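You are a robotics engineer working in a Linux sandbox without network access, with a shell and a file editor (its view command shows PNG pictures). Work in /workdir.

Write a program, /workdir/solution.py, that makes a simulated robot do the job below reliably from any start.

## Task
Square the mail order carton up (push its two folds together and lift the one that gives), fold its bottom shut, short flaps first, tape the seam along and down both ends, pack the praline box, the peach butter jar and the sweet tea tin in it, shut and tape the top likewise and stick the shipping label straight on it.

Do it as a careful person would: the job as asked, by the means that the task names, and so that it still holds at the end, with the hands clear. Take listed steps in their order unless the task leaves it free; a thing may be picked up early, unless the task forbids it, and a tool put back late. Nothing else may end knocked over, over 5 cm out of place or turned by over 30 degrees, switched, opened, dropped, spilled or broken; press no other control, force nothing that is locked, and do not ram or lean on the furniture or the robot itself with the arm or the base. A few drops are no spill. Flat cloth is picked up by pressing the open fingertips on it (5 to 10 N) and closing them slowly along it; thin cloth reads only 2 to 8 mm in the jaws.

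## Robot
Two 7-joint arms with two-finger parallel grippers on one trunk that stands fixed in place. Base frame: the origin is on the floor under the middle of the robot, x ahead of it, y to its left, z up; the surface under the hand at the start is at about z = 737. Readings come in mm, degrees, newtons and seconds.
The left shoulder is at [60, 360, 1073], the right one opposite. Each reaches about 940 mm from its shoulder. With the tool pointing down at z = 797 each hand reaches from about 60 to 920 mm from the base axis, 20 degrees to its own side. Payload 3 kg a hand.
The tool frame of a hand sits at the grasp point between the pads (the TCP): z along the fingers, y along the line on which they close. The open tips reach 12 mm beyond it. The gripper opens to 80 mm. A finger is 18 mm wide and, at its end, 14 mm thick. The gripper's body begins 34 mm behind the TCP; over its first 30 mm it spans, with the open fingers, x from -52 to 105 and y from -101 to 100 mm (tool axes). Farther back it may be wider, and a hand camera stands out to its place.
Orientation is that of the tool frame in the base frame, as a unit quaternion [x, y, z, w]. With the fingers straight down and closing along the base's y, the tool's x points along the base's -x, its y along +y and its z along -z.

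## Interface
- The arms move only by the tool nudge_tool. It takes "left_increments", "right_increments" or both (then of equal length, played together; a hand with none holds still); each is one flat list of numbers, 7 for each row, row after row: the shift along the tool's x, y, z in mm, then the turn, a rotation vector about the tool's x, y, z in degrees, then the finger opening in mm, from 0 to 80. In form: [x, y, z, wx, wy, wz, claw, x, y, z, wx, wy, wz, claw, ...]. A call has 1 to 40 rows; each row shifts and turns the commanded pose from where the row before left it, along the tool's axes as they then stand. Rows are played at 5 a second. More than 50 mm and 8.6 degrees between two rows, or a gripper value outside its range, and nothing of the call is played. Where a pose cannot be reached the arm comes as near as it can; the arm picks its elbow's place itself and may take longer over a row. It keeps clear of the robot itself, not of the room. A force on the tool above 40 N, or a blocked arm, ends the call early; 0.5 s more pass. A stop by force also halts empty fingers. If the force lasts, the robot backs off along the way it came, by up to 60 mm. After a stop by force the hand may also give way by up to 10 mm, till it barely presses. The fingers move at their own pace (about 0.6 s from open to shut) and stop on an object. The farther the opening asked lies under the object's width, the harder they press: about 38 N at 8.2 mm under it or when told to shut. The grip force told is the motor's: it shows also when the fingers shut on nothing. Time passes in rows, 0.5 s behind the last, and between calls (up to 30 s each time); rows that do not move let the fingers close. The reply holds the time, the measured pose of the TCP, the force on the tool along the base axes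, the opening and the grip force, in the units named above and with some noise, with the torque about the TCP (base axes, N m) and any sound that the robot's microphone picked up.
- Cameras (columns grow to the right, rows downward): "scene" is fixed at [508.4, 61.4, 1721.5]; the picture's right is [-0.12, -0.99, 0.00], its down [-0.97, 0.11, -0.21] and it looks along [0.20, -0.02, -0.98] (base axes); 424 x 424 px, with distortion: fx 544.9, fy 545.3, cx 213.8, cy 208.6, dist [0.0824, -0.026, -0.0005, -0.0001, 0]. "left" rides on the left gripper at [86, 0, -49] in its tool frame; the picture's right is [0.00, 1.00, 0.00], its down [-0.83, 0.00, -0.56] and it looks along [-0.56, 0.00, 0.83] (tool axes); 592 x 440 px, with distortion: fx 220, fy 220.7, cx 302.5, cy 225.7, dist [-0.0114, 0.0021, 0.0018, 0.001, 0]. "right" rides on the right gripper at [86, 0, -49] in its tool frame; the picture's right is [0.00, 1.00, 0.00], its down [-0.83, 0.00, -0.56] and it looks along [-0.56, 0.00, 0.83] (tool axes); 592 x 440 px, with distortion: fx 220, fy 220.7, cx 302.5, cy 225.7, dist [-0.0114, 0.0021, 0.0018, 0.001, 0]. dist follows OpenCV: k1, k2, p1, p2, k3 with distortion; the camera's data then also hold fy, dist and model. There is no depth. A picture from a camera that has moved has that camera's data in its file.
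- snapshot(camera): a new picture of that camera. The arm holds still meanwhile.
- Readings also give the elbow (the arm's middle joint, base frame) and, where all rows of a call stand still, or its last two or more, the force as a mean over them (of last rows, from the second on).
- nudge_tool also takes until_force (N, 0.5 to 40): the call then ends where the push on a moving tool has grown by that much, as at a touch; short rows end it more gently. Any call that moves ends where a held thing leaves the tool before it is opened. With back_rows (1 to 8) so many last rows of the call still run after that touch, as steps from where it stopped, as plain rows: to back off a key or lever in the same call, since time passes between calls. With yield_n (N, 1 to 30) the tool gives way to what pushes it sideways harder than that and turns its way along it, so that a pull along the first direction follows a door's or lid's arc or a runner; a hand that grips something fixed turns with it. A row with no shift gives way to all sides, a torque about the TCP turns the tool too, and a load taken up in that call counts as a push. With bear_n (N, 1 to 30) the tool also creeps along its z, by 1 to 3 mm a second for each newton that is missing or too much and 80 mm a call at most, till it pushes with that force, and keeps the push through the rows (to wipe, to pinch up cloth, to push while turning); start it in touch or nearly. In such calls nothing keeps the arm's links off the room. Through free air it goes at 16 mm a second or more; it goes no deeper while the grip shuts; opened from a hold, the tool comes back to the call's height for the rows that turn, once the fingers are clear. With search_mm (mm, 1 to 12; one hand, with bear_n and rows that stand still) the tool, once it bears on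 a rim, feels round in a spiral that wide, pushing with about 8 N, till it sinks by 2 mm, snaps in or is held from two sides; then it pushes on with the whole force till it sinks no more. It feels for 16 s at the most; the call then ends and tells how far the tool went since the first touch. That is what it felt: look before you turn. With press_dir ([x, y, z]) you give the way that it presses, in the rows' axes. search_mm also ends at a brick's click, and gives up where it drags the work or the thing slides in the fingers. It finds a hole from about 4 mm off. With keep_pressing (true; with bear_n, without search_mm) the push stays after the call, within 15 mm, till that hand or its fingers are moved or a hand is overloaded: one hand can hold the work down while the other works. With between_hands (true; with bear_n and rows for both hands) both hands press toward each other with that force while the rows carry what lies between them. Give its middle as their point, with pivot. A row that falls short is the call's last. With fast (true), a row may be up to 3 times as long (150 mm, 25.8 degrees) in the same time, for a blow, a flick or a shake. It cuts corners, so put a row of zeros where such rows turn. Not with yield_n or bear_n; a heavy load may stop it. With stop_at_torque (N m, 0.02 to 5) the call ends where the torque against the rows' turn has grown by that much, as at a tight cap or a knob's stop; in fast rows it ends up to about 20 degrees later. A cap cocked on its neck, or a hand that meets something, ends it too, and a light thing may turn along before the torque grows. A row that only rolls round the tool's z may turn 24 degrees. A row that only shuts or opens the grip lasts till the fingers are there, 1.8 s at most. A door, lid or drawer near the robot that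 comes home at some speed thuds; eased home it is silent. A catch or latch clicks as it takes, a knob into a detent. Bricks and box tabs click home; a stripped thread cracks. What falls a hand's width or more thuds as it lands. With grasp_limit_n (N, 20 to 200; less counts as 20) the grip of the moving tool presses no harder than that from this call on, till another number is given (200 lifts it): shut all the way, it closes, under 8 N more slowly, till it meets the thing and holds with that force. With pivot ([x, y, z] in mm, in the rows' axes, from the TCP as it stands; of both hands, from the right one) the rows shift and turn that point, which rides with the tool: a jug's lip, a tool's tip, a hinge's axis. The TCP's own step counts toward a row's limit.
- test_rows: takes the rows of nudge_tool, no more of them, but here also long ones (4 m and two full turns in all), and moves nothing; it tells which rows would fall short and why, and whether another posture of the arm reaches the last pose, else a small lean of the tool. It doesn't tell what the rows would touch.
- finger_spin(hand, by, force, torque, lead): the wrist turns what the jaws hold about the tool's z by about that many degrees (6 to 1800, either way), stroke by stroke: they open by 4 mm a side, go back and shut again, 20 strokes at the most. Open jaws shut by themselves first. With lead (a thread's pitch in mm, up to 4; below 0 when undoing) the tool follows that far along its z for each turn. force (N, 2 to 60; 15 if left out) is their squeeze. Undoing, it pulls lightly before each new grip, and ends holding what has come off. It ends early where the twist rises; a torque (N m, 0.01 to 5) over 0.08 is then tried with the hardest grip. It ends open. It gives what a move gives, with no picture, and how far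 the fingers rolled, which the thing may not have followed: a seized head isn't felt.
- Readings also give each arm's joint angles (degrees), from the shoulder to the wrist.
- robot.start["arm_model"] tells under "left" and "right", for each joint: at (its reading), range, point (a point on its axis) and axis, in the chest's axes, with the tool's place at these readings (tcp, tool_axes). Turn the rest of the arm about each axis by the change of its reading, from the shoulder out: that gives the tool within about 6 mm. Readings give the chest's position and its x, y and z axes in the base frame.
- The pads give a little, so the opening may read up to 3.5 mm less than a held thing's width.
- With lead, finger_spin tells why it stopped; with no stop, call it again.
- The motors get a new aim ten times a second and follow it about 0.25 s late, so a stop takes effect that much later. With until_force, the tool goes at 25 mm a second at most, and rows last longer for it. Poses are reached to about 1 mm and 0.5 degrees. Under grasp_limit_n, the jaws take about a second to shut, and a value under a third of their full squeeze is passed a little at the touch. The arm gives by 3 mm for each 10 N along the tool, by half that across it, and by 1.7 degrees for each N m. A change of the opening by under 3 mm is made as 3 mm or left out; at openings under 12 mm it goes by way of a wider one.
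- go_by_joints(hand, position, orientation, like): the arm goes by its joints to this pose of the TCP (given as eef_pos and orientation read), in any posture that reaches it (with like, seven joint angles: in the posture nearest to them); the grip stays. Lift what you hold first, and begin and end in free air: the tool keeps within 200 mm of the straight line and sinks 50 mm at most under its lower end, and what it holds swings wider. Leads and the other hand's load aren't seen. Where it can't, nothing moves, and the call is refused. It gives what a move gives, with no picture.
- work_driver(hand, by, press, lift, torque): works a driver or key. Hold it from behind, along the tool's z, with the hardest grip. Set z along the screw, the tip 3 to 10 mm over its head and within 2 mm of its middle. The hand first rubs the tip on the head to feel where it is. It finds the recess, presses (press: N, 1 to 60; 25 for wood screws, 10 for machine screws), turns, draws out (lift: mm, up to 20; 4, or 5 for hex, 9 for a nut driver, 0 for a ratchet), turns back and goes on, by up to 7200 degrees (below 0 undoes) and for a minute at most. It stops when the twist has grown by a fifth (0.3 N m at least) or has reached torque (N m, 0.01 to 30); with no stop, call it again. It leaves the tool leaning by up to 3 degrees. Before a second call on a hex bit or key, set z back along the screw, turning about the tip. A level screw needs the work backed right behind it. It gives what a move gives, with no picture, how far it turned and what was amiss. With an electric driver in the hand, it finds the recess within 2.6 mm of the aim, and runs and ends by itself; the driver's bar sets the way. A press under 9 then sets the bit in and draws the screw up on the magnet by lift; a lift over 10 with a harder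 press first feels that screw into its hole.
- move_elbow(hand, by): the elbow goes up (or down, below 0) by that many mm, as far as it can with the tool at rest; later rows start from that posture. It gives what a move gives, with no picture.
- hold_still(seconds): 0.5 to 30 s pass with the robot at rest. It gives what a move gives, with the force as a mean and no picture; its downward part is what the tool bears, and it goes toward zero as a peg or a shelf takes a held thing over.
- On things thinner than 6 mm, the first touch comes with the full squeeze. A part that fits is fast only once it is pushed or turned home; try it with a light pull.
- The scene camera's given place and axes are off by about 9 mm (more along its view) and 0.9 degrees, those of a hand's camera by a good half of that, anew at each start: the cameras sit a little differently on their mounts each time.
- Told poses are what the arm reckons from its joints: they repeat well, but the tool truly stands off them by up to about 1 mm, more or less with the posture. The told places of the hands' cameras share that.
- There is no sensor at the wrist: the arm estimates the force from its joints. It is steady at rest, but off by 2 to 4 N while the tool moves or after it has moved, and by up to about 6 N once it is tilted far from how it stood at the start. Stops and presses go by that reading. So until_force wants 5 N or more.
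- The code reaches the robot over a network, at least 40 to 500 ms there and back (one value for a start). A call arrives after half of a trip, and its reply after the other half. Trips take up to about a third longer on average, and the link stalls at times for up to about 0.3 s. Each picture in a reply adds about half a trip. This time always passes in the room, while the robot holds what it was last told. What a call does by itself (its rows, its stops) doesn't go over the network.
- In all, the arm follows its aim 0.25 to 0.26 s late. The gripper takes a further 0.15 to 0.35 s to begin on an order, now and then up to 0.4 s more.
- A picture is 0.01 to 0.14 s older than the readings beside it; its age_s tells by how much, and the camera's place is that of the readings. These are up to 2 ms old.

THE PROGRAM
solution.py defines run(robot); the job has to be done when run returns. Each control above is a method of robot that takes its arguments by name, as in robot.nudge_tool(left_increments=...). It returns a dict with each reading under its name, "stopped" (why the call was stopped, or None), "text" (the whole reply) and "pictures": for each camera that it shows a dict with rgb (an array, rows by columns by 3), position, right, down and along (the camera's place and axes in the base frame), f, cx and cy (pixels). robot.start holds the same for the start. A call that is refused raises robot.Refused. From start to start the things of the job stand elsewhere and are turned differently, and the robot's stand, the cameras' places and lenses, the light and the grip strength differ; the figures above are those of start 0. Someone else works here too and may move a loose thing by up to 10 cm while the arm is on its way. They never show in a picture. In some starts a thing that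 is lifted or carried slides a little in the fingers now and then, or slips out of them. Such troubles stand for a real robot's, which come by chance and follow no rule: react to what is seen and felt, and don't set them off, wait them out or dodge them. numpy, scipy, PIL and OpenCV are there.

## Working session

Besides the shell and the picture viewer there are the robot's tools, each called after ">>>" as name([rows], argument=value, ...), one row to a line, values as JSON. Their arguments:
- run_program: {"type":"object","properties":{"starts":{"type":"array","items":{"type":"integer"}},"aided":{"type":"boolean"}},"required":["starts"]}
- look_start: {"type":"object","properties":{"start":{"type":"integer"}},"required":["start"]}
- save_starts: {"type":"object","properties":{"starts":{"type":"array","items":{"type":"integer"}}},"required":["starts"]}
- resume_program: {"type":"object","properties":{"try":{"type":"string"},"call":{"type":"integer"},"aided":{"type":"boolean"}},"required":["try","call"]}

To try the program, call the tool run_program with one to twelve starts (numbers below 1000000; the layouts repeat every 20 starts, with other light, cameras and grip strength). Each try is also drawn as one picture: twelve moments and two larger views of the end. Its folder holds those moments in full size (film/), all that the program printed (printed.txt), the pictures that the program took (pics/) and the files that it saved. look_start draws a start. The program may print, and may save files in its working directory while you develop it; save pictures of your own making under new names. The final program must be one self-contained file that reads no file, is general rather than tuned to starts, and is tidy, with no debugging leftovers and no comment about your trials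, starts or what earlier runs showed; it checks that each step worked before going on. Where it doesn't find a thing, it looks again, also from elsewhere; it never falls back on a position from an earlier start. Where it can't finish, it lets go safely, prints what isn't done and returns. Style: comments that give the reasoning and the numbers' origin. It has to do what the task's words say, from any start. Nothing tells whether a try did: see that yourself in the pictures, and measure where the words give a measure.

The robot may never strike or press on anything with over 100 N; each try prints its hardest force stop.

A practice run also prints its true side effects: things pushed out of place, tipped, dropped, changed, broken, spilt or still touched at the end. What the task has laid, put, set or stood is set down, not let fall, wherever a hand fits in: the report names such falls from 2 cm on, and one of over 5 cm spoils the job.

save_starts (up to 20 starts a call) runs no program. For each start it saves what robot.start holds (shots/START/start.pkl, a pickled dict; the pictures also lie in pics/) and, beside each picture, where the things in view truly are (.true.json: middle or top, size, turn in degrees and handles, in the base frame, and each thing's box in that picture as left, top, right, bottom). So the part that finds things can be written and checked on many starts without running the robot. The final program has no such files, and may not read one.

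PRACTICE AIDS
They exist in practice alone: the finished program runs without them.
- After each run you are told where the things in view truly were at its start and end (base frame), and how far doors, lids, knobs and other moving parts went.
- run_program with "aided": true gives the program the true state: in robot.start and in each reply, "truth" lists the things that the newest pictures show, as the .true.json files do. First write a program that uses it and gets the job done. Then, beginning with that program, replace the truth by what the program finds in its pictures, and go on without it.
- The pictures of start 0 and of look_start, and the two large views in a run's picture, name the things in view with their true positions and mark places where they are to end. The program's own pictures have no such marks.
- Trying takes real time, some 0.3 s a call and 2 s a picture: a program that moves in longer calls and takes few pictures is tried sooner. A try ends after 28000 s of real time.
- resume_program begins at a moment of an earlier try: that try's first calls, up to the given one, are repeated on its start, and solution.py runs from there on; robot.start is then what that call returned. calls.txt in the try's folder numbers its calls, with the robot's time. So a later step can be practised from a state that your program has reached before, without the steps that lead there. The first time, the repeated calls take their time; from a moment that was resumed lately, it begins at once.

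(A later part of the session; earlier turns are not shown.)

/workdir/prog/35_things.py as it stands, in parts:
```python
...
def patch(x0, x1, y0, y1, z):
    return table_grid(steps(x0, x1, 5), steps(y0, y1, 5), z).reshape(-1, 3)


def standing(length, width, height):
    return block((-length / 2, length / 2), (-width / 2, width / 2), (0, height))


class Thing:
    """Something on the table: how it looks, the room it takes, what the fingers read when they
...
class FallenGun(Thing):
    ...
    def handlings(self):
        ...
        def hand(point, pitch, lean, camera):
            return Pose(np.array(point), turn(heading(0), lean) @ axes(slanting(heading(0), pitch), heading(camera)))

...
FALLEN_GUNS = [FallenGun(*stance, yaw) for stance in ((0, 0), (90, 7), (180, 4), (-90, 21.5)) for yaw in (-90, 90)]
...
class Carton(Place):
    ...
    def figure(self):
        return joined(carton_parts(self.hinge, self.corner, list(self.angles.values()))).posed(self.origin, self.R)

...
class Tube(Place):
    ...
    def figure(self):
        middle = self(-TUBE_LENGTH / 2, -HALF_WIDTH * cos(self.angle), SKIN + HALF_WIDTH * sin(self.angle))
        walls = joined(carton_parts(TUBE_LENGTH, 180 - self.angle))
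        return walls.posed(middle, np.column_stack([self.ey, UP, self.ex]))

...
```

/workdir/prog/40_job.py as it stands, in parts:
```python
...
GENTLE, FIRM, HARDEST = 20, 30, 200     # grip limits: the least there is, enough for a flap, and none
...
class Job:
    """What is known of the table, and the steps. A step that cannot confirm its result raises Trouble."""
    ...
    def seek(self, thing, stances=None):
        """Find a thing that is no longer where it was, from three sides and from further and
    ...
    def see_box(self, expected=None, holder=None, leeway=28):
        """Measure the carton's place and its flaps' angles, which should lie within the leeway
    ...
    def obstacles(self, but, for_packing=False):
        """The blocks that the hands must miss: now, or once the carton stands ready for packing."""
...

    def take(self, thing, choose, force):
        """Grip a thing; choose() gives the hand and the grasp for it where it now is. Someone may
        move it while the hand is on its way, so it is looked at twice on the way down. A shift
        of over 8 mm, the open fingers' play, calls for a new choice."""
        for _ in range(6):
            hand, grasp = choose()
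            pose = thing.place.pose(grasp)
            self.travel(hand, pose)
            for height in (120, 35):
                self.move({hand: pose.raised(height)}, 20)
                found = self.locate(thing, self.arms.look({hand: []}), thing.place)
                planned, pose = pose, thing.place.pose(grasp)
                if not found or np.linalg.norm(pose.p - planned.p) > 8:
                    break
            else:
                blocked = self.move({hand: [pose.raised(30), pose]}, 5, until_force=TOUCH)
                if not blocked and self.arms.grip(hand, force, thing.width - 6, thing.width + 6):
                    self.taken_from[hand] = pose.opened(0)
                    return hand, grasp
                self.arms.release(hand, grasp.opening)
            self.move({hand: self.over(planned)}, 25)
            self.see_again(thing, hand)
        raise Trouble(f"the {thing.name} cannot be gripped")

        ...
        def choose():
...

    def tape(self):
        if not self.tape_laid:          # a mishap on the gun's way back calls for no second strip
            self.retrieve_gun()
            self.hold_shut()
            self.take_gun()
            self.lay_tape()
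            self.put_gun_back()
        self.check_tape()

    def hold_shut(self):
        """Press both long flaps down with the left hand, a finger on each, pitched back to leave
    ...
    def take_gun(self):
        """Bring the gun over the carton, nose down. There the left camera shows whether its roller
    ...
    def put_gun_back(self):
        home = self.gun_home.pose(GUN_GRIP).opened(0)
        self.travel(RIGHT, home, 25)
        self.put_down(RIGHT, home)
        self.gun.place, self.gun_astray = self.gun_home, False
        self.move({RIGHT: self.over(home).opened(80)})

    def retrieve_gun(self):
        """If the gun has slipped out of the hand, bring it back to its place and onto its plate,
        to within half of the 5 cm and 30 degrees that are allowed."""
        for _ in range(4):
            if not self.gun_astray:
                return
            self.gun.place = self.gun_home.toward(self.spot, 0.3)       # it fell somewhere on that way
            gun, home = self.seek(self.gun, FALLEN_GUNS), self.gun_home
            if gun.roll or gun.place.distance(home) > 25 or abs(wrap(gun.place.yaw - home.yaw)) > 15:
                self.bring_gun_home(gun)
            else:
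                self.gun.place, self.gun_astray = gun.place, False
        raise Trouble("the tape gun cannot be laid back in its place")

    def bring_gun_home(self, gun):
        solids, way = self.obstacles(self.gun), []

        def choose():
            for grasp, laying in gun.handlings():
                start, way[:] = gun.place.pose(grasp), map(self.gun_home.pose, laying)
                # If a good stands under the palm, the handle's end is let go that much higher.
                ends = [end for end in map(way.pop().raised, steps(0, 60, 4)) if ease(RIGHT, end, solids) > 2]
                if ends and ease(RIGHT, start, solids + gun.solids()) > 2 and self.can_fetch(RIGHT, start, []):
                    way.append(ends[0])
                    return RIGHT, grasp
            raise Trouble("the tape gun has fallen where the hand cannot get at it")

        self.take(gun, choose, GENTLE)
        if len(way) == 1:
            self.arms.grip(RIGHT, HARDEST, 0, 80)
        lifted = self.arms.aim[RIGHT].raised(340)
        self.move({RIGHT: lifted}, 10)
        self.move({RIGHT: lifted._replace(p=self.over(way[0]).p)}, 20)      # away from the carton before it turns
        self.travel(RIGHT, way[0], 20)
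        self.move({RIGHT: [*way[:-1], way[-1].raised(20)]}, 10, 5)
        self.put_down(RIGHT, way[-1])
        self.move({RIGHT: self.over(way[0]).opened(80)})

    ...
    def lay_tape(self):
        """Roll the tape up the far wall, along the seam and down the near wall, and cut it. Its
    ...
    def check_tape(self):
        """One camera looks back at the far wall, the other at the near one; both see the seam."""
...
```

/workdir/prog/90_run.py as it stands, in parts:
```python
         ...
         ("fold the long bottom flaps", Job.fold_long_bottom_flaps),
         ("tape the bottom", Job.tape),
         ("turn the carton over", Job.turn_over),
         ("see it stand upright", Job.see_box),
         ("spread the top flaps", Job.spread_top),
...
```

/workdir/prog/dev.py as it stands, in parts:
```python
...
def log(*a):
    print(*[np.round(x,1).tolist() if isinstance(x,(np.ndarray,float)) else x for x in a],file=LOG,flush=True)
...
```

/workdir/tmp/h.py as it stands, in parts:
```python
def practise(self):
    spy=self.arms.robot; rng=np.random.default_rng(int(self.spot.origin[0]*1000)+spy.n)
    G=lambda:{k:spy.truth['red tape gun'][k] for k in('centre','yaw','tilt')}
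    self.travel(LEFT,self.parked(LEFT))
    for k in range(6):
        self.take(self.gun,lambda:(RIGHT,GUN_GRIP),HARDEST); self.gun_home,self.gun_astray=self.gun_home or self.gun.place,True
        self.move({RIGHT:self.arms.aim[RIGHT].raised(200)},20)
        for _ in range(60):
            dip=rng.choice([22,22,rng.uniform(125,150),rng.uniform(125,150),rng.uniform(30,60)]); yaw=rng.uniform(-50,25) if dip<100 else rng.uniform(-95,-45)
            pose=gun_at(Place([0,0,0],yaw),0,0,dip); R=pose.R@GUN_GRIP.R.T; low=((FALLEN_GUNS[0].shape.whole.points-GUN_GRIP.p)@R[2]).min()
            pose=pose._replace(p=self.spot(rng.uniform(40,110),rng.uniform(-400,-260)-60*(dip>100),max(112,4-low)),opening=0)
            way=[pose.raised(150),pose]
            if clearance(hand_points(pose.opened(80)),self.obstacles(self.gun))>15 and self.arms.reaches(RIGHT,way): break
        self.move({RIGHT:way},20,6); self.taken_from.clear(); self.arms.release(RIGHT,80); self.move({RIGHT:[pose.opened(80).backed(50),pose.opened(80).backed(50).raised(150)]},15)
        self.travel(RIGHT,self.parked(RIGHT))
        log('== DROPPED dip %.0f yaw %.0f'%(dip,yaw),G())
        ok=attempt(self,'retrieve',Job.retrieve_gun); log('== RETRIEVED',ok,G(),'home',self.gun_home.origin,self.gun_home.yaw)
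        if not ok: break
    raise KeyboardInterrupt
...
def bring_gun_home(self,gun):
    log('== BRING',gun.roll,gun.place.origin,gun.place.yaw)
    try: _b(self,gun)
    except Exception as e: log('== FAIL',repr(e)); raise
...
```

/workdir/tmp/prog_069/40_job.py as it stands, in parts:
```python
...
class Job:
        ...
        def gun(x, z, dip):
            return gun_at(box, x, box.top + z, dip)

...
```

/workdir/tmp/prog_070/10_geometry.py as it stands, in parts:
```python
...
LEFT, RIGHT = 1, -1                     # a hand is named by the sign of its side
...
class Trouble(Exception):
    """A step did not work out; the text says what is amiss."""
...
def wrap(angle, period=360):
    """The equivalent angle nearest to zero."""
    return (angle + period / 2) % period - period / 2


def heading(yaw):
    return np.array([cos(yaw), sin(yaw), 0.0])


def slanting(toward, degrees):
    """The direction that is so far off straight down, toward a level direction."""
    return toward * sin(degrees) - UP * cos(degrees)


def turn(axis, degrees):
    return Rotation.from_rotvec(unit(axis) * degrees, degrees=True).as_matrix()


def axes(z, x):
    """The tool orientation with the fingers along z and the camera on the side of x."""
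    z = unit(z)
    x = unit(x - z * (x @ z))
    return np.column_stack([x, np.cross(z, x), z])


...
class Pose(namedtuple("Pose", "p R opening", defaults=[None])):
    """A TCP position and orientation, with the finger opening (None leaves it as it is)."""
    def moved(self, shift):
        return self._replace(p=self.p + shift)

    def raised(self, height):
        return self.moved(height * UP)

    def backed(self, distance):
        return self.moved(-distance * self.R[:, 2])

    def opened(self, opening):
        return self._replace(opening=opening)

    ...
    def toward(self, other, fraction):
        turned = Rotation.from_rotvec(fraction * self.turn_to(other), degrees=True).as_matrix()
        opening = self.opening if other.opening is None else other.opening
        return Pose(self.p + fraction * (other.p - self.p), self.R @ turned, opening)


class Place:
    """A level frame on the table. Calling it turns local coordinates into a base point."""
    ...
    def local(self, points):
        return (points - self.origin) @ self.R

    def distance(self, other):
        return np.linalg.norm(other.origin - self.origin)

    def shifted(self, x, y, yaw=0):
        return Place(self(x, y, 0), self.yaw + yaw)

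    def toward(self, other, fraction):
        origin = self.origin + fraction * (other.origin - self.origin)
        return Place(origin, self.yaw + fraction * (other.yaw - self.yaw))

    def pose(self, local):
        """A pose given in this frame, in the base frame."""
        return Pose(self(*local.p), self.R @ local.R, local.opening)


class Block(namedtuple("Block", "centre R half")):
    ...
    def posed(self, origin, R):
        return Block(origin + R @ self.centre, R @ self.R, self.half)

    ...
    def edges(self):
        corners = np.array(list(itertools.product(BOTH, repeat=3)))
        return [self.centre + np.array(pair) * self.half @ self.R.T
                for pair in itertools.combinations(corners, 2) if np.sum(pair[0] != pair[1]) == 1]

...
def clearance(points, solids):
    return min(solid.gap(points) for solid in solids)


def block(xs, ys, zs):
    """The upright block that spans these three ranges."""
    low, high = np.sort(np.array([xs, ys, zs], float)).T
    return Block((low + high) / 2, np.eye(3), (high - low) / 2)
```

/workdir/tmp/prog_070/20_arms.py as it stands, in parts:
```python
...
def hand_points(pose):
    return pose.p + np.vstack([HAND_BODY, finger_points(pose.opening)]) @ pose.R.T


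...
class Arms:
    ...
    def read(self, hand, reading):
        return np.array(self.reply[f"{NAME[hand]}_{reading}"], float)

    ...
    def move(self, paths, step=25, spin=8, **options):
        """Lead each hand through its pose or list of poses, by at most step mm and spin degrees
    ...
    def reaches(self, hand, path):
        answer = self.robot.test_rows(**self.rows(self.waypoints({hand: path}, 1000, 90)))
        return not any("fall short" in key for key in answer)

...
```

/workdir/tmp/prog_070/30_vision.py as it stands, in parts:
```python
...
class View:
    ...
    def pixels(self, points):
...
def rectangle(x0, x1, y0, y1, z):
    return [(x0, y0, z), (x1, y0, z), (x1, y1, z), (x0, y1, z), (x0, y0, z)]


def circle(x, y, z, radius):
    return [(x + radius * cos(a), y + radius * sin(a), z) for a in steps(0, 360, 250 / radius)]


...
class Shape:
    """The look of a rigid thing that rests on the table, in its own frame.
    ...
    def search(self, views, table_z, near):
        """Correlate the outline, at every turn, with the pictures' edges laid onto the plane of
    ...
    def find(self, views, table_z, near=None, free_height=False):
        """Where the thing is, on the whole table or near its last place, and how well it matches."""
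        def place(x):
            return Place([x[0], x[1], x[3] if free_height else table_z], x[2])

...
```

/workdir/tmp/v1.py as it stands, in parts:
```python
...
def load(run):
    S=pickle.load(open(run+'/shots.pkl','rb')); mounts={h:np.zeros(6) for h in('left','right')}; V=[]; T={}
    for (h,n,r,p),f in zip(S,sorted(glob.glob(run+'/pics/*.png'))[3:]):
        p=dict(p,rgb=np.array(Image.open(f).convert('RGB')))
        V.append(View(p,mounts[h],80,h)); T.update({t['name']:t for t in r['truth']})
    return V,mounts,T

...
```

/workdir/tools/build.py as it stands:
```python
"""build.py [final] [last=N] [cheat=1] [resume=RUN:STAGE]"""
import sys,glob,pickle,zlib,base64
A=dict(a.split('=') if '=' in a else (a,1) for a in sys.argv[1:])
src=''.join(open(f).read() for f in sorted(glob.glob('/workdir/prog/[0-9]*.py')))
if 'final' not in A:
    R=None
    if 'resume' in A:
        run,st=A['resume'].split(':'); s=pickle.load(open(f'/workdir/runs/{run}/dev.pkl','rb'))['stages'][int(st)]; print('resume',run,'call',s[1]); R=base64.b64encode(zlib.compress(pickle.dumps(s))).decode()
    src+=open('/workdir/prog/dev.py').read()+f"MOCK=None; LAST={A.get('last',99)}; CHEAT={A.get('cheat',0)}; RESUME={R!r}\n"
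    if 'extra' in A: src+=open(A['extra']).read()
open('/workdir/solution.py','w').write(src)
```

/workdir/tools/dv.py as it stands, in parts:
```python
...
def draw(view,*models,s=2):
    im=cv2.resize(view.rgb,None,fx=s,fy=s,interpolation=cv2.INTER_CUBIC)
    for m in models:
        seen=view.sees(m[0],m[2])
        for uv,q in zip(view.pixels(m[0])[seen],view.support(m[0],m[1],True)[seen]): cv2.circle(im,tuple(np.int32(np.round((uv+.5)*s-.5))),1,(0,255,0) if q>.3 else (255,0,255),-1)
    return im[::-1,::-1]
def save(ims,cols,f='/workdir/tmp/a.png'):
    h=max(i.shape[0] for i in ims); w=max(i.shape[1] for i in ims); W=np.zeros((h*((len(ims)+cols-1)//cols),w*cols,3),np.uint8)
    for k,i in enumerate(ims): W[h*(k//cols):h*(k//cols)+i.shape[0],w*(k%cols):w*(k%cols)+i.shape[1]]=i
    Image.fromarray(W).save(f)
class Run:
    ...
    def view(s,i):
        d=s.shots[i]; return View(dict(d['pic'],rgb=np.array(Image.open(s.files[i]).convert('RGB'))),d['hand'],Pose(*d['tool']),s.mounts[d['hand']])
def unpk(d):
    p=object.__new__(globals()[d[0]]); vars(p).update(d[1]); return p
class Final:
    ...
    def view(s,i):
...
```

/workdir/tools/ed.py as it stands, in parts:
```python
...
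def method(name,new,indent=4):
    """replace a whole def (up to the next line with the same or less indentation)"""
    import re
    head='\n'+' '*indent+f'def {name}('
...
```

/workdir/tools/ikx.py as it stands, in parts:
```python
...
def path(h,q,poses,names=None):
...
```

```bash
cd /workdir && export OMP_NUM_THREADS=1 && cat > tmp/e.py <<'E'
import sys; sys.path.insert(0,'tools'); from ed import *
sub('''            return Pose(np.array(point), turn(heading(0), lean) @ axes(slanting(heading(0), pitch), heading(camera)))''','''            R = turn(heading(0), lean) @ axes(slanting(heading(0), pitch), heading(camera))
            return Pose(np.array(point), R, 0)''')
s=open('tmp/h.py').read()
s=s.replace("self.move({RIGHT:[pose.opened(80).backed(50),pose.opened(80).backed(50).raised(150)]},15)","out=pose.opened(80).moved(-90*heading(yaw+90)); self.move({RIGHT:out},100,fast=True); self.move({RIGHT:out.raised(150)})")
s=s.replace("[22,22,","[30,35,").replace("way=[pose.raised(150),pose]","way=[pose.raised(150),pose]; oo=pose.moved(-90*heading(yaw+90))").replace("self.arms.reaches(RIGHT,way)","self.arms.reaches(RIGHT,way+[oo]) and clearance(hand_points(oo.opened(80)),self.obstacles(self.gun))>15").replace("max(112,4-low)","max(125,4-low)")
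open('tmp/h.py','w').write(s)
E
python tmp/e.py; cat > tmp/t.py <<'E'
exec(open('tools/dv.py').read())
from unittest.mock import MagicMock
rng=np.random.default_rng(0)
for s in (201,203,212,217):
    st=pickle.load(open(f'runs/079_start{s}/dev.pkl','rb'))['stages'][8][2]
    Arms=MagicMock(); j=Job(None); j.table_z=st['z']
    for k in('spot','box'): setattr(j,k,unpk(st[k]))
    for k in ('praline','jar','tin','gun','label'): getattr(j,k).place=unpk(st[k])
    j.gun_home=j.gun.place; j.can_fetch=lambda *a:True; j.travel=j.put_down=lambda *a:0; out=[]
    def take(t,choose,f):
        h,g=choose(); j.arms.aim={RIGHT:t.place.pose(g)}; out.append('%d:%d'%(t.roll,g.p[0]))
    j.take=take; t=time.time()
    for k in range(16):
        g=FALLEN_GUNS[k%4*2]; g.place=Place(j.spot(rng.uniform(50,200),rng.uniform(-450,-220),0),rng.uniform(-100,100))
        try: j.bring_gun_home(g)
        except Trouble: out.append('%d:no'%g.roll)
    print(s,' '.join(out),round(time.time()-t,1))
E
python tmp/t.py; python tools/build.py resume=079_start211:8 extra=tmp/h.py
```

```text
201 0:-35 90:-117 180:-117 -90:no 0:-35 90:-117 180:-117 -90:-117 0:-35 90:-117 180:-117 -90:-117 0:-35 90:-117 180:-117 -90:-57 2.4
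203 0:-35 90:no 180:no -90:-117 0:-35 90:-52 180:-117 -90:-57 0:-35 90:-117 180:-117 -90:no 0:-35 90:-117 180:no -90:-117 7.0
212 0:-35 90:-117 180:-117 -90:-117 0:-35 90:no 180:-117 -90:-57 0:-35 90:-117 180:-117 -90:-117 0:-35 90:-117 180:-117 -90:-57 3.2
217 0:-35 90:-117 180:-117 -90:-57 0:-35 90:-117 180:-117 -90:-117 0:-35 90:-117 180:-117 -90:-117 0:-35 90:-117 180:-117 -90:-117 1.5
resume 079_start211 call 187
```

>>> resume_program(try="079_start211", call=187, aided=true)

```text
start 211: the program ran to its end; ended at 2595 s after 1243 calls; force stops 0; side effects: none; picture: runs/080_start211/film.png
truly, at the start (base frame, mm): mail order carton middle [681.0, 27.0, 745.0], turned -93.0 degrees; praline box middle [756.0, 266.0, 764.0], turned 66.0 degrees; mail order carton inside top [636.0, 30.0, 817.0], turned -93.0 degrees; peach butter jar middle [665.0, -250.0, 777.0], turned -52.0 degrees; sweet tea tin middle [643.0, 231.0, 777.0], turned 11.0 degrees; shipping label middle [870.0, 201.0, 819.0], turned -121.0 degrees; mail order carton back bottom flap middle [586.0, -107.0, 754.0], turned to 0.0 degrees (shut 90.0, open 0.0); mail order carton back wall middle [673.0, -112.0, 754.0], turned to 178.0 degrees (shut 90.0, open 0.0); mail order carton front bottom flap middle [595.0, 32.0, 745.0], turned to 0.0 degrees (shut 90.0, open 0.0); mail order carton back top flap middle [759.0, -117.0, 754.0], turned to 0.0 degrees (shut 90.0, open 0.0); mail order carton left bottom flap middle [600.0, 62.0, 752.0], turned to 0.0 degrees (shut 90.0, open 0.0); mail order carton left wall middle [683.0, 57.0, 752.0], turned to 2.0 degrees (shut 90.0, open 0.0); mail order carton front top flap middle [767.0, 22.0, 745.0], turned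 to 0.0 degrees (shut 90.0, open 0.0); mail order carton left top flap middle [765.0, 52.0, 752.0], turned to 0.0 degrees (shut 90.0, open 0.0); red tape gun middle [760.0, -377.0, 773.0], turned 7.0 degrees; label feeder middle [897.0, 185.0, 781.0], turned -121.0 degrees
truly, at the end (base frame, mm): praline box middle [760.0, 292.0, 764.0], turned 66.0 degrees; mail order carton inside top [658.0, -10.0, 910.0], turned -8.0 degrees; peach butter jar middle [567.0, -459.0, 777.0], turned -55.0 degrees; sweet tea tin middle [652.0, 272.0, 777.0], turned 12.0 degrees; shipping label middle [870.0, 201.0, 819.0], turned -121.0 degrees; red tape gun middle [626.0, -624.0, 776.0], turned -20.0 degrees; faucet bonnet middle [591.0, -758.0, 769.0], turned -96.0 degrees; seat cup middle [673.0, -736.0, 770.0], turned -96.0 degrees; valve stem middle [724.0, -742.0, 783.0], turned -96.0 degrees; faucet handle middle [718.0, -801.0, 785.0], turned -96.0 degrees; valve spring middle [666.0, -796.0, 762.0], turned -96.0 degrees; mail order carton back bottom flap middle [665.0, 34.0, 939.0], turned to 49.4 degrees (shut 90.0, open 0.0); mail order carton back wall middle [668.0, 61.0, 865.0], turned to 90.5 degrees (shut 90.0, open 0.0); label feeder middle [897.0, 185.0, 781.0], turned -121.0 degrees; mail order carton left bottom flap middle [593.0, -2.0, 914.0], turned to 86.9 degrees (shut 90.0, open 0.0); mail order carton back top flap middle [668.0, 60.0, 779.0], turned to 1.3 degrees (shut 90.0, open 0.0)
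truly, parts that move: mail order carton back bottom flap turns from 90 (shut) to 0 (open) degrees: 0 at the start, -2 to 90 on the way, 49.4 at the end; mail order carton back wall turns from 90 (shut) to 0 (open) degrees: 178 at the start, 45.1 to 178 on the way, 90.5 at the end; mail order carton front bottom flap turns from 90 (shut) to 0 (open) degrees: 0 at the start, -1.5 to 88.1 on the way, 48.3 at the end; mail order carton back top flap turns from 90 (shut) to 0 (open) degrees: 0 at the start, -0.5 to 6.9 on the way, 1.3 at the end; mail order carton left bottom flap turns from 90 (shut) to 0 (open) degrees: 0 at the start, 0 to 99.7 on the way, 86.9 at the end; mail order carton left wall turns from 90 (shut) to 0 (open) degrees: 2 at the start, 2 to 134.9 on the way, 89.5 at the end; mail order carton front top flap turns from 90 (shut) to 0 (open) degrees: 0 at the start, -0.5 to 1.8 on the way, 0.3 at the end; mail order carton left top flap turns from 90 (shut) to 0 (open) degrees: 0 at the start, 0 to 0.2 on the way, 0.2 at the end
Trying to practise: it has slipped out of the right hand.
Trying to practise: stopped in row 34 (right hand): the arm was blocked (forearm on something outside); the commanded pose is now the measured one.
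Trying to practise: it has slipped out of the right hand.
Trying to retrieve: the tape gun cannot be gripped.
Trying to retrieve: the tape gun cannot be gripped.
Trying to retrieve: the tape gun cannot be gripped.
Trying to retrieve: the tape gun cannot be gripped.
Trying to retrieve: the tape gun cannot be gripped.
Trying to retrieve: the tape gun cannot be gripped.
```

```bash
cd /workdir && d=$(ls -d runs/*_start211 | tail -1); grep -E "^== [^S]" $d/log.txt | cut -c1-170
```

```text
== DROPPED dip 35 yaw 11 {'centre': [783.0, -375.0, 773.0], 'yaw': 21.0, 'tilt': 0}
== RETRIEVED True {'centre': [783.0, -375.0, 773.0], 'yaw': 21.0, 'tilt': 0} home [763.5, -376.4, 744.7] 7.4
== DROPPED dip 30 yaw 11 {'centre': [765.0, -479.0, 895.0], 'yaw': -14.0, 'tilt': 111}
== BRING 0 [857.1, -389.0, 744.7] -11.9
== RETRIEVED True {'centre': [761.0, -376.0, 773.0], 'yaw': 7.0, 'tilt': 0} home [763.5, -376.4, 744.7] 7.4
== DROPPED dip 47 yaw -17 {'centre': [634.0, -436.0, 771.0], 'yaw': -27.0, 'tilt': 176}
== BRING 180 [631.7, -436.4, 744.7] -27.0
== RETRIEVED True {'centre': [769.0, -375.0, 773.0], 'yaw': 7.0, 'tilt': 0} home [763.5, -376.4, 744.7] 7.4
== TROUBLE Trouble('it has slipped out of the right hand') ['practise:2365', 'move:330', 'call:297']
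== TROUBLE Trouble('stopped in row 34 (right hand): the arm was blocked (forearm on something outside); the commanded pose is now t ['practise:2372', 'move:336']
== DROPPED dip 45 yaw -7 {'centre': [835.0, -346.0, 789.0], 'yaw': -7.0, 'tilt': 90}
== BRING 90 [838.5, -317.9, 744.7] -6.9
== BRING 0 [755.3, -405.4, 744.7] 17.0
== RETRIEVED True {'centre': [761.0, -376.0, 773.0], 'yaw': 7.0, 'tilt': 0} home [763.5, -376.4, 744.7] 7.4
== TROUBLE Trouble('it has slipped out of the right hand') ['practise:2365', 'move:330', 'call:297']
== DROPPED dip 35 yaw 14 {'centre': [773.0, -537.0, 885.0], 'yaw': -15.0, 'tilt': 112}
== BRING 0 [824.5, -510.6, 744.7] 2.6
== RETRIEVED True {'centre': [761.0, -377.0, 773.0], 'yaw': 7.0, 'tilt': 0} home [763.5, -376.4, 744.7] 7.4
== DROPPED dip 35 yaw 3 {'centre': [742.0, -513.0, 893.0], 'yaw': -3.0, 'tilt': 109}
== BRING 0 [768.4, -475.6, 744.7] 31.2
== RETRIEVED True {'centre': [764.0, -376.0, 773.0], 'yaw': 8.0, 'tilt': 0} home [763.5, -376.4, 744.7] 7.4
== DROPPED dip 35 yaw -8 {'centre': [728.0, -501.0, 893.0], 'yaw': -13.0, 'tilt': 109}
== BRING 0 [794.1, -489.7, 744.7] 36.5
== RETRIEVED True {'centre': [763.0, -376.0, 773.0], 'yaw': 7.0, 'tilt': 0} home [763.5, -376.4, 744.7] 7.4
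== DROPPED dip 35 yaw 12 {'centre': [751.0, -452.0, 793.0], 'yaw': -37.0, 'tilt': 90}
== BRING -90 [733.3, -475.6, 744.7] -37.6
== FAIL Trouble('the tape gun cannot be gripped')
== BRING -90 [733.1, -475.6, 744.7] -37.5
== FAIL Trouble('the tape gun cannot be gripped')
== BRING -90 [733.5, -475.7, 744.7] -37.6
== BRING 0 [765.1, -377.2, 744.7] -13.3
== RETRIEVED True {'centre': [763.0, -376.0, 773.0], 'yaw': 7.0, 'tilt': 0} home [763.5, -376.4, 744.7] 7.4
== DROPPED dip 45 yaw -18 {'centre': [642.0, -569.0, 787.0], 'yaw': -28.0, 'tilt': 28}
== BRING 0 [627.2, -623.7, 744.7] -18.1
== FAIL Trouble('the tape gun cannot be gripped')
== BRING 0 [627.3, -623.8, 744.7] -18.0
== FAIL Trouble('the tape gun cannot be gripped')
== BRING 0 [626.0, -621.8, 744.7] -17.1
== FAIL Trouble('the tape gun cannot be gripped')
== BRING 0 [626.3, -622.1, 744.7] -17.5
== FAIL Trouble('the tape gun cannot be gripped')
== RETRIEVED False {'centre': [626.0, -624.0, 776.0], 'yaw': -20.0, 'tilt': 8} home [763.5, -376.4, 744.7] 7.4
== FAILED KeyboardInterrupt() ['attempt:2203', 'g:2337', 'practise:2377']
```

```bash
cd /workdir && f=runs/080_start211/log.txt; for pat in "BRING -90 .733.3" "BRING 0 .627.2"; do sed -n "/$pat/,\$p" $f | sed -E 's/ l\[[^ ]* / /; s/w(90|\?) b\[.*t\[[^]]*\]( in\[[^]]*\] y-?[0-9]+)?//' | grep -vE " ho t" | cut -c1-150 | head -14; done; export OMP_NUM_THREADS=1; cat > tmp/t.py <<'E'
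exec(open('tools/dv.py').read())
r=Run('080_start211'); L=open(r.dir+'/log.txt').read(); ims=[]
for pat,g in (("BRING -90 [733.3",6),("BRING 0 [627.2",0)):
    i=int(re.search(r'FIT shape \[(\d+)\]',L[L.index(pat):])[1])
    for k in (i-2,i,i+1):
        f=[f for f in r.fits if f['views']==[max(k,i)]][0]; p=unpk(f['got']); ims.append(draw(r.view(k),FALLEN_GUNS[g].shape.whole.posed(p.origin,p.R),s=1))
save(ims,3)
E
python tmp/t.py
```

```text
== BRING -90 [733.3, -475.6, 744.7] -37.6
#765 travel:1270 nu t1574 r[0,0,0]F[0,-1,-2]w54  G[751,-452,793] -37 90 
#766 take:1285 nu t1577 r[1,-1,0]F[-1,-1,-1]w54  G[751,-452,793] -37 90 
  FIT shape [104] [733.5, -475.2, 744.7] -37.8 s0.50  0.5s
#769 take:1285 nu t1581 r[0,1,0]F[-1,-1,-1]w54  G[751,-452,793] -37 90 
  FIT shape [105] [745.3, -481.8, 744.7] -37.0 s0.52  0.5s
#772 take:1296 nu t1586 r[0,-1,0]F[0,-1,-2]w54  G[751,-452,793] -37 90 
  FIT shape [106] [740.9, -481.7, 744.7] -38.1 s0.46  0.5s
#777 travel:1270 nu t1591 r[1,1,0]F[-1,-1,0]w54  G[751,-452,793] -37 90 
#778 take:1285 nu t1593 r[0,0,0]F[-1,0,0]w54  G[751,-452,793] -37 90 
  FIT shape [107] [733.2, -474.5, 744.7] -37.7 s0.51  0.5s
#781 take:1296 nu t1598 r[0,0,-1]F[0,-2,-1]w54  G[751,-452,793] -37 90 
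  FIT shape [108] [732.0, -474.2, 744.7] -38.0 s0.53  0.5s
#786 travel:1270 nu t1602 r[0,1,0]F[-1,-1,0]w54  G[751,-452,793] -37 90 
== BRING 0 [627.2, -623.7, 744.7] -18.1
#1045 travel:1270 nu t2050 r[0,0,0]F[-1,-2,-2]w42  G[626,-624,776] -20 8 
#1046 take:1285 nu t2053 r[0,0,-1]F[1,0,-1]w42  G[626,-624,776] -20 8 
  FIT shape [170] [627.9, -624.8, 744.7] -21.5 s0.33  0.6s
#1049 take:1285 nu t2057 r[0,-1,0]F[0,-2,-2]w42  G[626,-624,776] -20 8 
  FIT shape [171] [630.2, -623.2, 744.7] -20.4 s0.25  0.5s
#1052 take:1296 nu t2062 r[-1,0,-1]F[0,-1,0]w42  G[626,-624,776] -20 8 
  FIT shape [172] [626.9, -625.4, 744.7] -19.2 s0.39  0.5s
#1057 travel:1270 nu t2067 r[0,0,0]F[0,-1,0]w42  G[626,-624,776] -20 8 
#1058 take:1285 nu t2069 r[1,-1,0]F[0,0,0]w42  G[626,-624,776] -20 8 
  FIT shape [173] [627.8, -624.8, 744.7] -21.5 s0.32  0.5s
#1061 take:1285 nu t2073 r[0,0,0]F[-1,-1,0]w42  G[626,-624,776] -20 8 
  FIT shape [174] [630.4, -623.0, 744.7] -20.2 s0.26  0.5s
#1064 take:1296 nu t2078 r[1,1,0]F[-1,-1,-1]w42  G[626,-624,776] -20 8 
```

View /workdir/tmp/a.png

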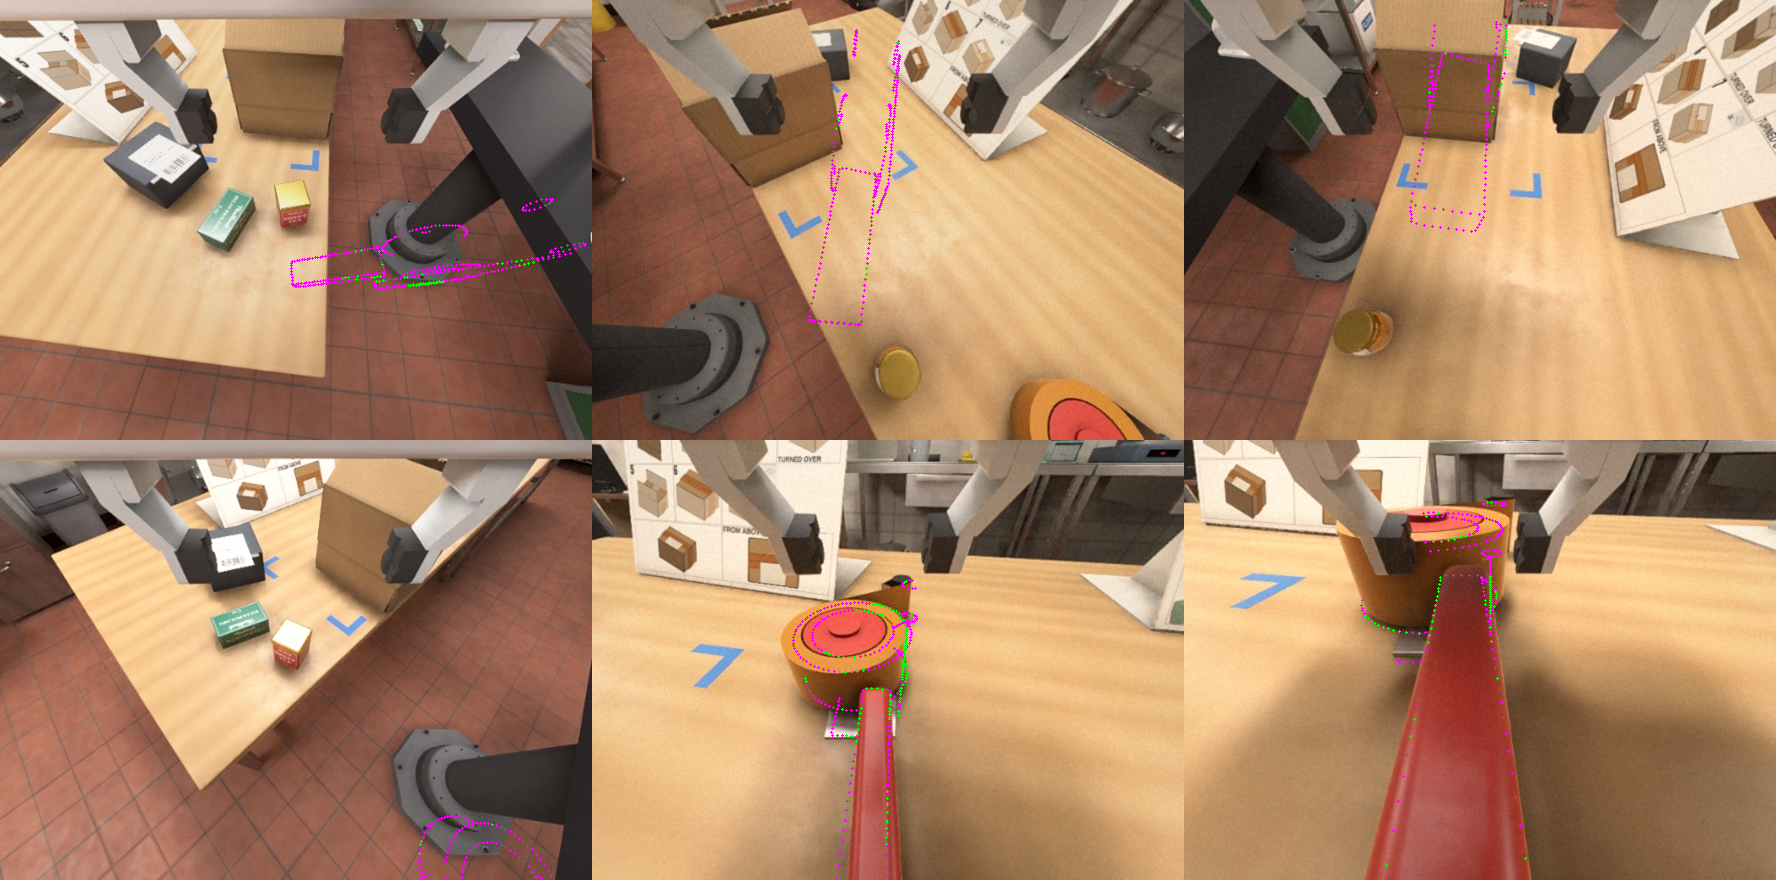

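```bash
cd /workdir && export OMP_NUM_THREADS=1 && cat > tmp/e.py <<'E'
import sys; sys.path.insert(0,'tools'); from ed import *
sub('''    def take(self, thing, choose, force):''','''    def take(self, thing, choose, force, heights=(120, 35), play=8):''')
sub('''        move it while the hand is on its way, so it is looked at twice on the way down. A shift
        of over 8 mm, the open fingers' play, calls for a new choice."""''','''        move it while the hand is on its way, so it is looked at from these heights on the way
        down. A shift by more than the open fingers' play calls for a new choice."""''')
sub("for height in (120, 35):","for height in heights:")
sub("self.take(gun, choose, GENTLE)","self.take(gun, choose, GENTLE, heights=[140], play=25)      # from closer by, too little of it shows")
method('tape','''    def tape(self):
        if not self.tape_laid:          # a mishap on the gun's way back calls for no second strip
            self.retrieve_gun()
            self.hold_shut()
            self.take_gun()
            self.lay_tape()
            self.put_gun_back()
        self.check_tape()
''')
method('retrieve_gun','''    def retrieve_gun(self):
        """If the gun has slipped out of the hand, bring it back onto its plate and to its place,
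        to within half of the 5 cm and 30 degrees that are allowed."""
        if not self.gun_astray:
            return
        home = self.gun_home
        for _ in range(4):
            self.gun.place = home.toward(self.spot, 0.3)        # it is somewhere along that way
            gun = self.seek(self.gun, FALLEN_GUNS)
            if gun.roll == 0 and gun.place.distance(home) < 25 and abs(wrap(gun.place.yaw - home.yaw)) < 15:
                self.gun.place, self.gun_astray = gun.place, False
                self.see_box()
                return
            self.bring_gun_home(gun)
        raise Trouble("the tape gun cannot be laid back in its place")
''')
sub('''         ("tape the bottom", Job.tape),
''','''         ("tape the bottom", Job.tape),
         ("have the tape gun out of the way", Job.retrieve_gun),
''')
E
python tmp/e.py; for d in runs/05[3-9]_* runs/06* runs/07[012]_*; do f=$d/log.txt; if grep -q "slipped" $d/printed.txt $f 2>/dev/null; then if [ -f $f ]; then echo "$(basename $d) $(grep -E 'slipped' $f | grep -oE "'(pack_good|set_aside|take_gun|put_gun_back|lay_tape|stick_label|[a-z_]*label|spread_top|stand_carton_up)" | tr -d "'" | tr '\n' ' ') | $(grep -E '^!!.*(praline|jar|tin).*tilt [0-9]{2,3}$' $f | grep -vE 'in hand|tilt [12][0-9]$' | sed -E 's/.*(praline|jar|tin).*tilt/\1/' | uniq | tr '\n' ' ') $(tail -1 $f | cut -c1-24)"; else echo "$(basename $d) $(grep slipped $d/printed.txt | sed 's/Trying to //; s/:.*//' | tr '\n' ';') $(tail -1 $d/printed.txt | cut -c1-20)"; fi; fi; done; ls -d runs/05[3-9]_* runs/06* runs/07[012]_* | wc -l
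```

```text
059_start89 pack_good  |  #559 back_off:989 nu t11
059_start92 lay_tape  |  #306 back_off:989 nu t56
059_start96 set_aside lay_tape  |  #337 back_off:989 nu t60
060_start92 pack_good  |  == DONE
060_start96 set_aside  |  #648 back_off:1026 nu t1
062_start113 lay_tape  |  #293 travel:1099 nu t542
065_start113 put_gun_back  |  == DONE
070_start202 tape the bottom; Not done: tape the b
070_start203 tape the top; The parcel is packed
070_start204 make room for the carton; The parcel is packed
071_start211 make room for the carton;tape the bottom; Not done: tape the b
071_start212 tape the top; Not done: tape the t
071_start218 tape the top; The parcel is packed
072_start200 take_gun  |  == FAILED KeyboardInterr
072_start201 take_gun  |  == FAILED KeyboardInterr
072_start204 take_gun  | jar 90  == FAILED KeyboardInterr
072_start205 take_gun  |  == FAILED KeyboardInterr
072_start206 take_gun  |  == FAILED KeyboardInterr
072_start208 take_gun  |  == FAILED KeyboardInterr
072_start209 lay_tape  |  == FAILED KeyboardInterr
072_start210 lay_tape  |  == FAILED KeyboardInterr
072_start211 take_gun  |  == FAILED KeyboardInterr
072_start212 pack_good  |  #679 travel:1219 nu t116
114
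```

```bash
cd /workdir && export OMP_NUM_THREADS=1 && cat > tmp/t.py <<'E'
exec(open('tools/dv.py').read())
ims=[]
for name,key in (('072_start212','sweet tea tin'),('079_start203','peach butter jar'),('072_start204','peach butter jar')):
    r=Run(name); print(name,len(r.shots),len(glob.glob(r.dir+'/pics/*.png')))
    I=[i for i,s in enumerate(r.shots) if s['truth'].get(key,{}).get('tilt',0)>80]; print(I,r.shots[I[-1]]['truth'][key])
    for i in I[:: max(1,len(I)//6)][:6]:
        v=r.view(i); c=v.pixels(np.array(r.shots[i]['truth'][key]['centre'])); x,y=np.int32(np.clip(c-50,0,[492,340])); ims.append(cv2.resize(v.rgb[y:y+100,x:x+100],None,fx=2.5,fy=2.5,interpolation=cv2.INTER_CUBIC)[::-1,::-1])
save(ims,6)
E
python tmp/t.py
```

```text
072_start212 138 141
[66, 67, 68, 69, 70, 71, 72, 73, 74, 75, 76, 77, 78, 79, 80, 81, 82, 83, 84, 85, 86, 87, 88, 89, 90, 91, 92, 93, 94, 95, 96, 97, 98, 99, 100, 101, 102, 103, 104, 105, 106, 107, 108, 109, 110, 111, 112, 113, 114, 115, 116, 117, 118, 119, 120, 121, 122, 123, 124, 125, 126, 127, 128, 129, 130, 131, 132, 133, 134, 135, 136, 137] {'name': 'sweet tea tin', 'centre': [573.0, 303.0, 757.0], 'size': [51.0, 51.0, 67.0], 'yaw': -148.0, 'tilt': 89, 'foot_top_z': [731.0, 782.0]}
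079_start203 80 83
[44, 45, 46, 47, 48, 49, 50, 51, 52, 53, 54, 55, 56, 57, 58, 59, 60, 61, 62, 63, 64, 65, 66, 67, 68, 69, 70, 71, 72, 73, 74, 75, 76, 77, 78, 79] {'name': 'peach butter jar', 'centre': [631.0, -499.0, 772.0], 'size': [52.0, 52.0, 66.0], 'yaw': -16.0, 'tilt': 90, 'foot_top_z': [736.0, 809.0]}
072_start204 50 53
[40, 41, 42, 43, 44, 45, 46, 47, 48, 49] {'name': 'peach butter jar', 'centre': [875.0, -272.0, 759.0], 'size': [52.0, 52.0, 66.0], 'yaw': -80.0, 'tilt': 90, 'foot_top_z': [724.0, 794.0]}
```

View /workdir/tmp/a.png

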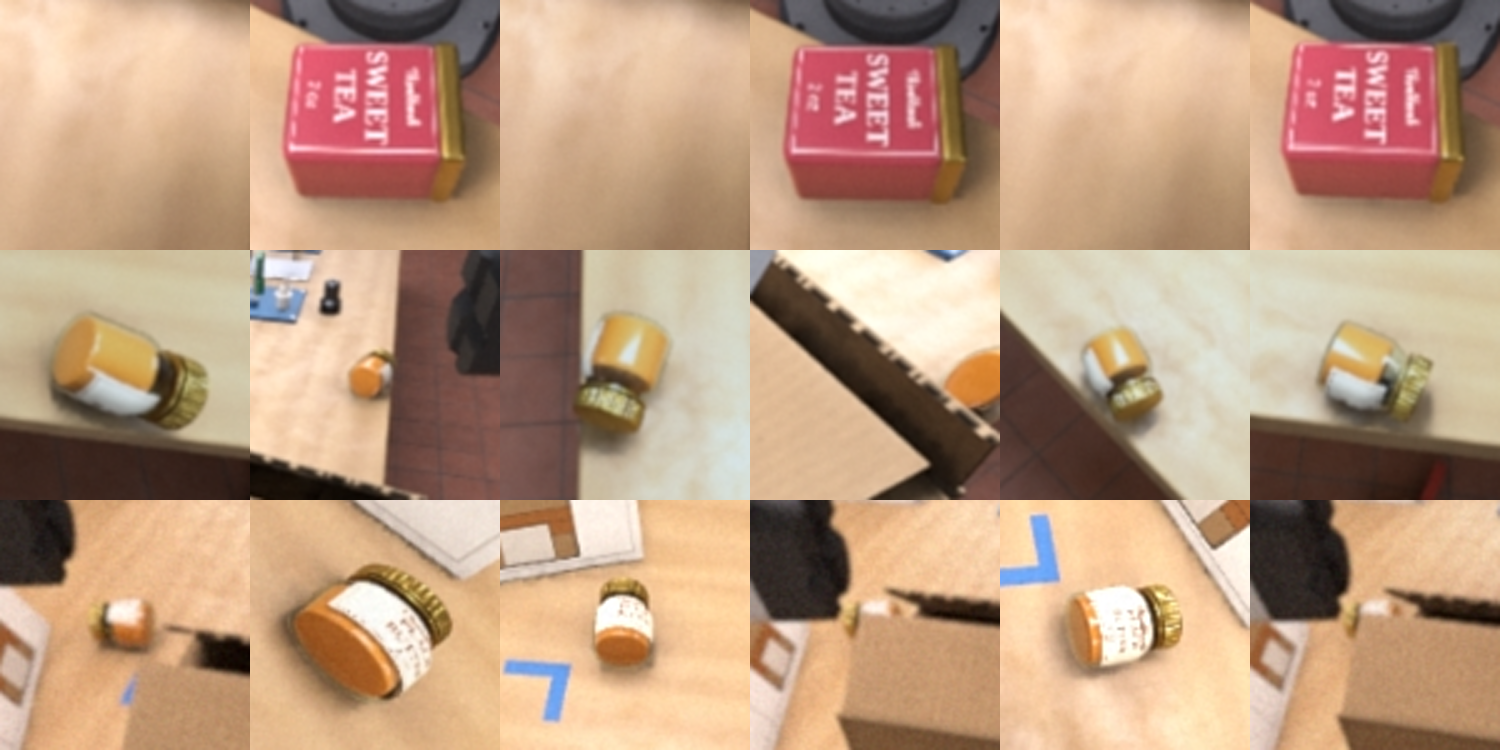

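```bash
cd /workdir && export OMP_NUM_THREADS=1 && cat > tmp/g.py <<'E'
def toppled_tin():
    can, lid = block((-32.5, 25.5), (-23.6, 23.6), (1, 48)), block((25.5, 32.5), (-24.7, 24.7), (0, 49.4))
    shape = Shape([rectangle(-32.5, 25.5, -23.6, 23.6, 48), rectangle(25.5, 32.5, -24.7, 24.7, 48)], np.arange(0, 360, 6),
                  [(red, patch(-28, 20, -20, 20, 48)), (gold, patch(27, 31, -20, 20, 48))],
                  figure(can.edges() + lid.edges(), [can, lid]))
    return Thing("sweet tea tin", shape, [standing(67, 51, 51)], width=47, least_support=0.3)
def toppled_jar():
    rims = [[(x, y, 24 + z) for y, z, _ in circle(0, 0, 0, radius)] for x, radius in ((-31, 22), (10, 23), (22, 21.5), (32, 21.5))]
    outline = [rectangle(-32, 10, -24, 24, 24), rectangle(22, 32, -21.5, 21.5, 24)]
    sides = [[(-31, y, 24), (10, y, 24)] for y in (-24, 24)]
    shape = Shape(outline, np.arange(0, 360, 10), [(gold, patch(24, 30, -16, 16, 38))], figure(rims + sides, [block((-31,32),(-17,17),(0,41))]))
    return Thing("peach butter jar", shape, [standing(66, 50, 50)], width=47, least_support=0.3)
E
cat > tmp/t.py <<'E'
exec(open('tools/dv.py').read()); exec(open('tmp/g.py').read())
from multiprocessing import Pool
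def f(a):
    name,kind,fit=a; r=Run(name); V=[r.view(i) for i in fit['views']]; z=fit['args'][0]; key=dict(tin='sweet tea tin',jar='peach butter jar')[kind]
    T=next((r.shots[i]['truth'][key] for i in fit['views'] if key in r.shots[i]['truth']),None); near=Place([*T['centre'][:2],z],0).shifted(20,10) if len(V)<3 else None
    up,ly=dict(tin=(tea_tin,toppled_tin),jar=(butter_jar,toppled_jar))[kind]; (p0,s0),(p1,s1)=[t().shape.find(V,z,near) for t in (up,ly)]
    v=V[-1]; c=v.pixels(np.array(T['centre'])); x,y=np.int32(np.clip(c-40,0,[512,360]))*3; im=draw(v,ly().shape.whole.posed(p1.origin,p1.R),s=3)[::-1,::-1][y:y+240,x:x+240]
    return '%s %s n%d tilt%d up %.2f lying %.2f err%s yaw%.0f'%(name[4:],kind,len(V),T['tilt'],s0,s1,p1.local(np.array(T['centre']))[:2],p1.yaw),im
J=[]
for name,kind,N in (('072_start212','tin',6),('079_start203','jar',9)):
    F=[x for x in Run(name).fits if x['kind']==kind and len(x['views'])<4]; J+=[(name,kind,F[i]) for i in sorted(set(np.int_(np.linspace(0,len(F)-1,N))))]
z=Run('072_start204').stages[8][2]['z']; J+=[('072_start204','jar',dict(views=v,args=[z])) for v in ([42,44,46],[42],[44])]
R=Pool(8).map(f,J); print('\n'.join(r[0] for r in R)); save([r[1] for r in R],6)
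E
python tmp/t.py
```

```text
start212 tin n1 tilt0 up 0.73 lying 0.23 err[44.5  2.4] yaw177
start212 tin n1 tilt89 up 0.33 lying 0.63 err[1.2 0.8] yaw123
start212 tin n1 tilt89 up 0.34 lying 0.62 err[1.3 0.9] yaw123
start212 tin n1 tilt89 up 0.35 lying 0.63 err[1.4 0.7] yaw123
start212 tin n1 tilt89 up 0.34 lying 0.61 err[1.2 0.9] yaw122
start212 tin n1 tilt89 up 0.34 lying 0.63 err[1.4 1. ] yaw123
start203 jar n1 tilt0 up 0.72 lying 0.15 err[26.3 -0.1] yaw6
start203 jar n1 tilt0 up 0.64 lying 0.23 err[-12.6  -1.9] yaw167
start203 jar n2 tilt0 up 0.61 lying 0.11 err[ 19.1 -15. ] yaw271
start203 jar n2 tilt0 up 0.61 lying 0.15 err[-11.1   9.6] yaw4
start203 jar n3 tilt90 up 0.25 lying 0.16 err[  4.4 -10.2] yaw358
start203 jar n2 tilt90 up 0.34 lying 0.43 err[-0.6 -0.4] yaw255
start203 jar n3 tilt90 up 0.24 lying 0.18 err[  2.7 -11.1] yaw361
start203 jar n2 tilt90 up 0.34 lying 0.43 err[-0.8 -0.5] yaw254
start203 jar n3 tilt90 up 0.28 lying 0.35 err[-0.  -0.8] yaw254
start204 jar n3 tilt90 up 0.18 lying 0.46 err[-0.7  0.6] yaw10
start204 jar n1 tilt90 up 0.52 lying 0.47 err[-1.9  1.1] yaw9
start204 jar n1 tilt90 up 0.33 lying 0.41 err[-0.4  0.2] yaw10
```

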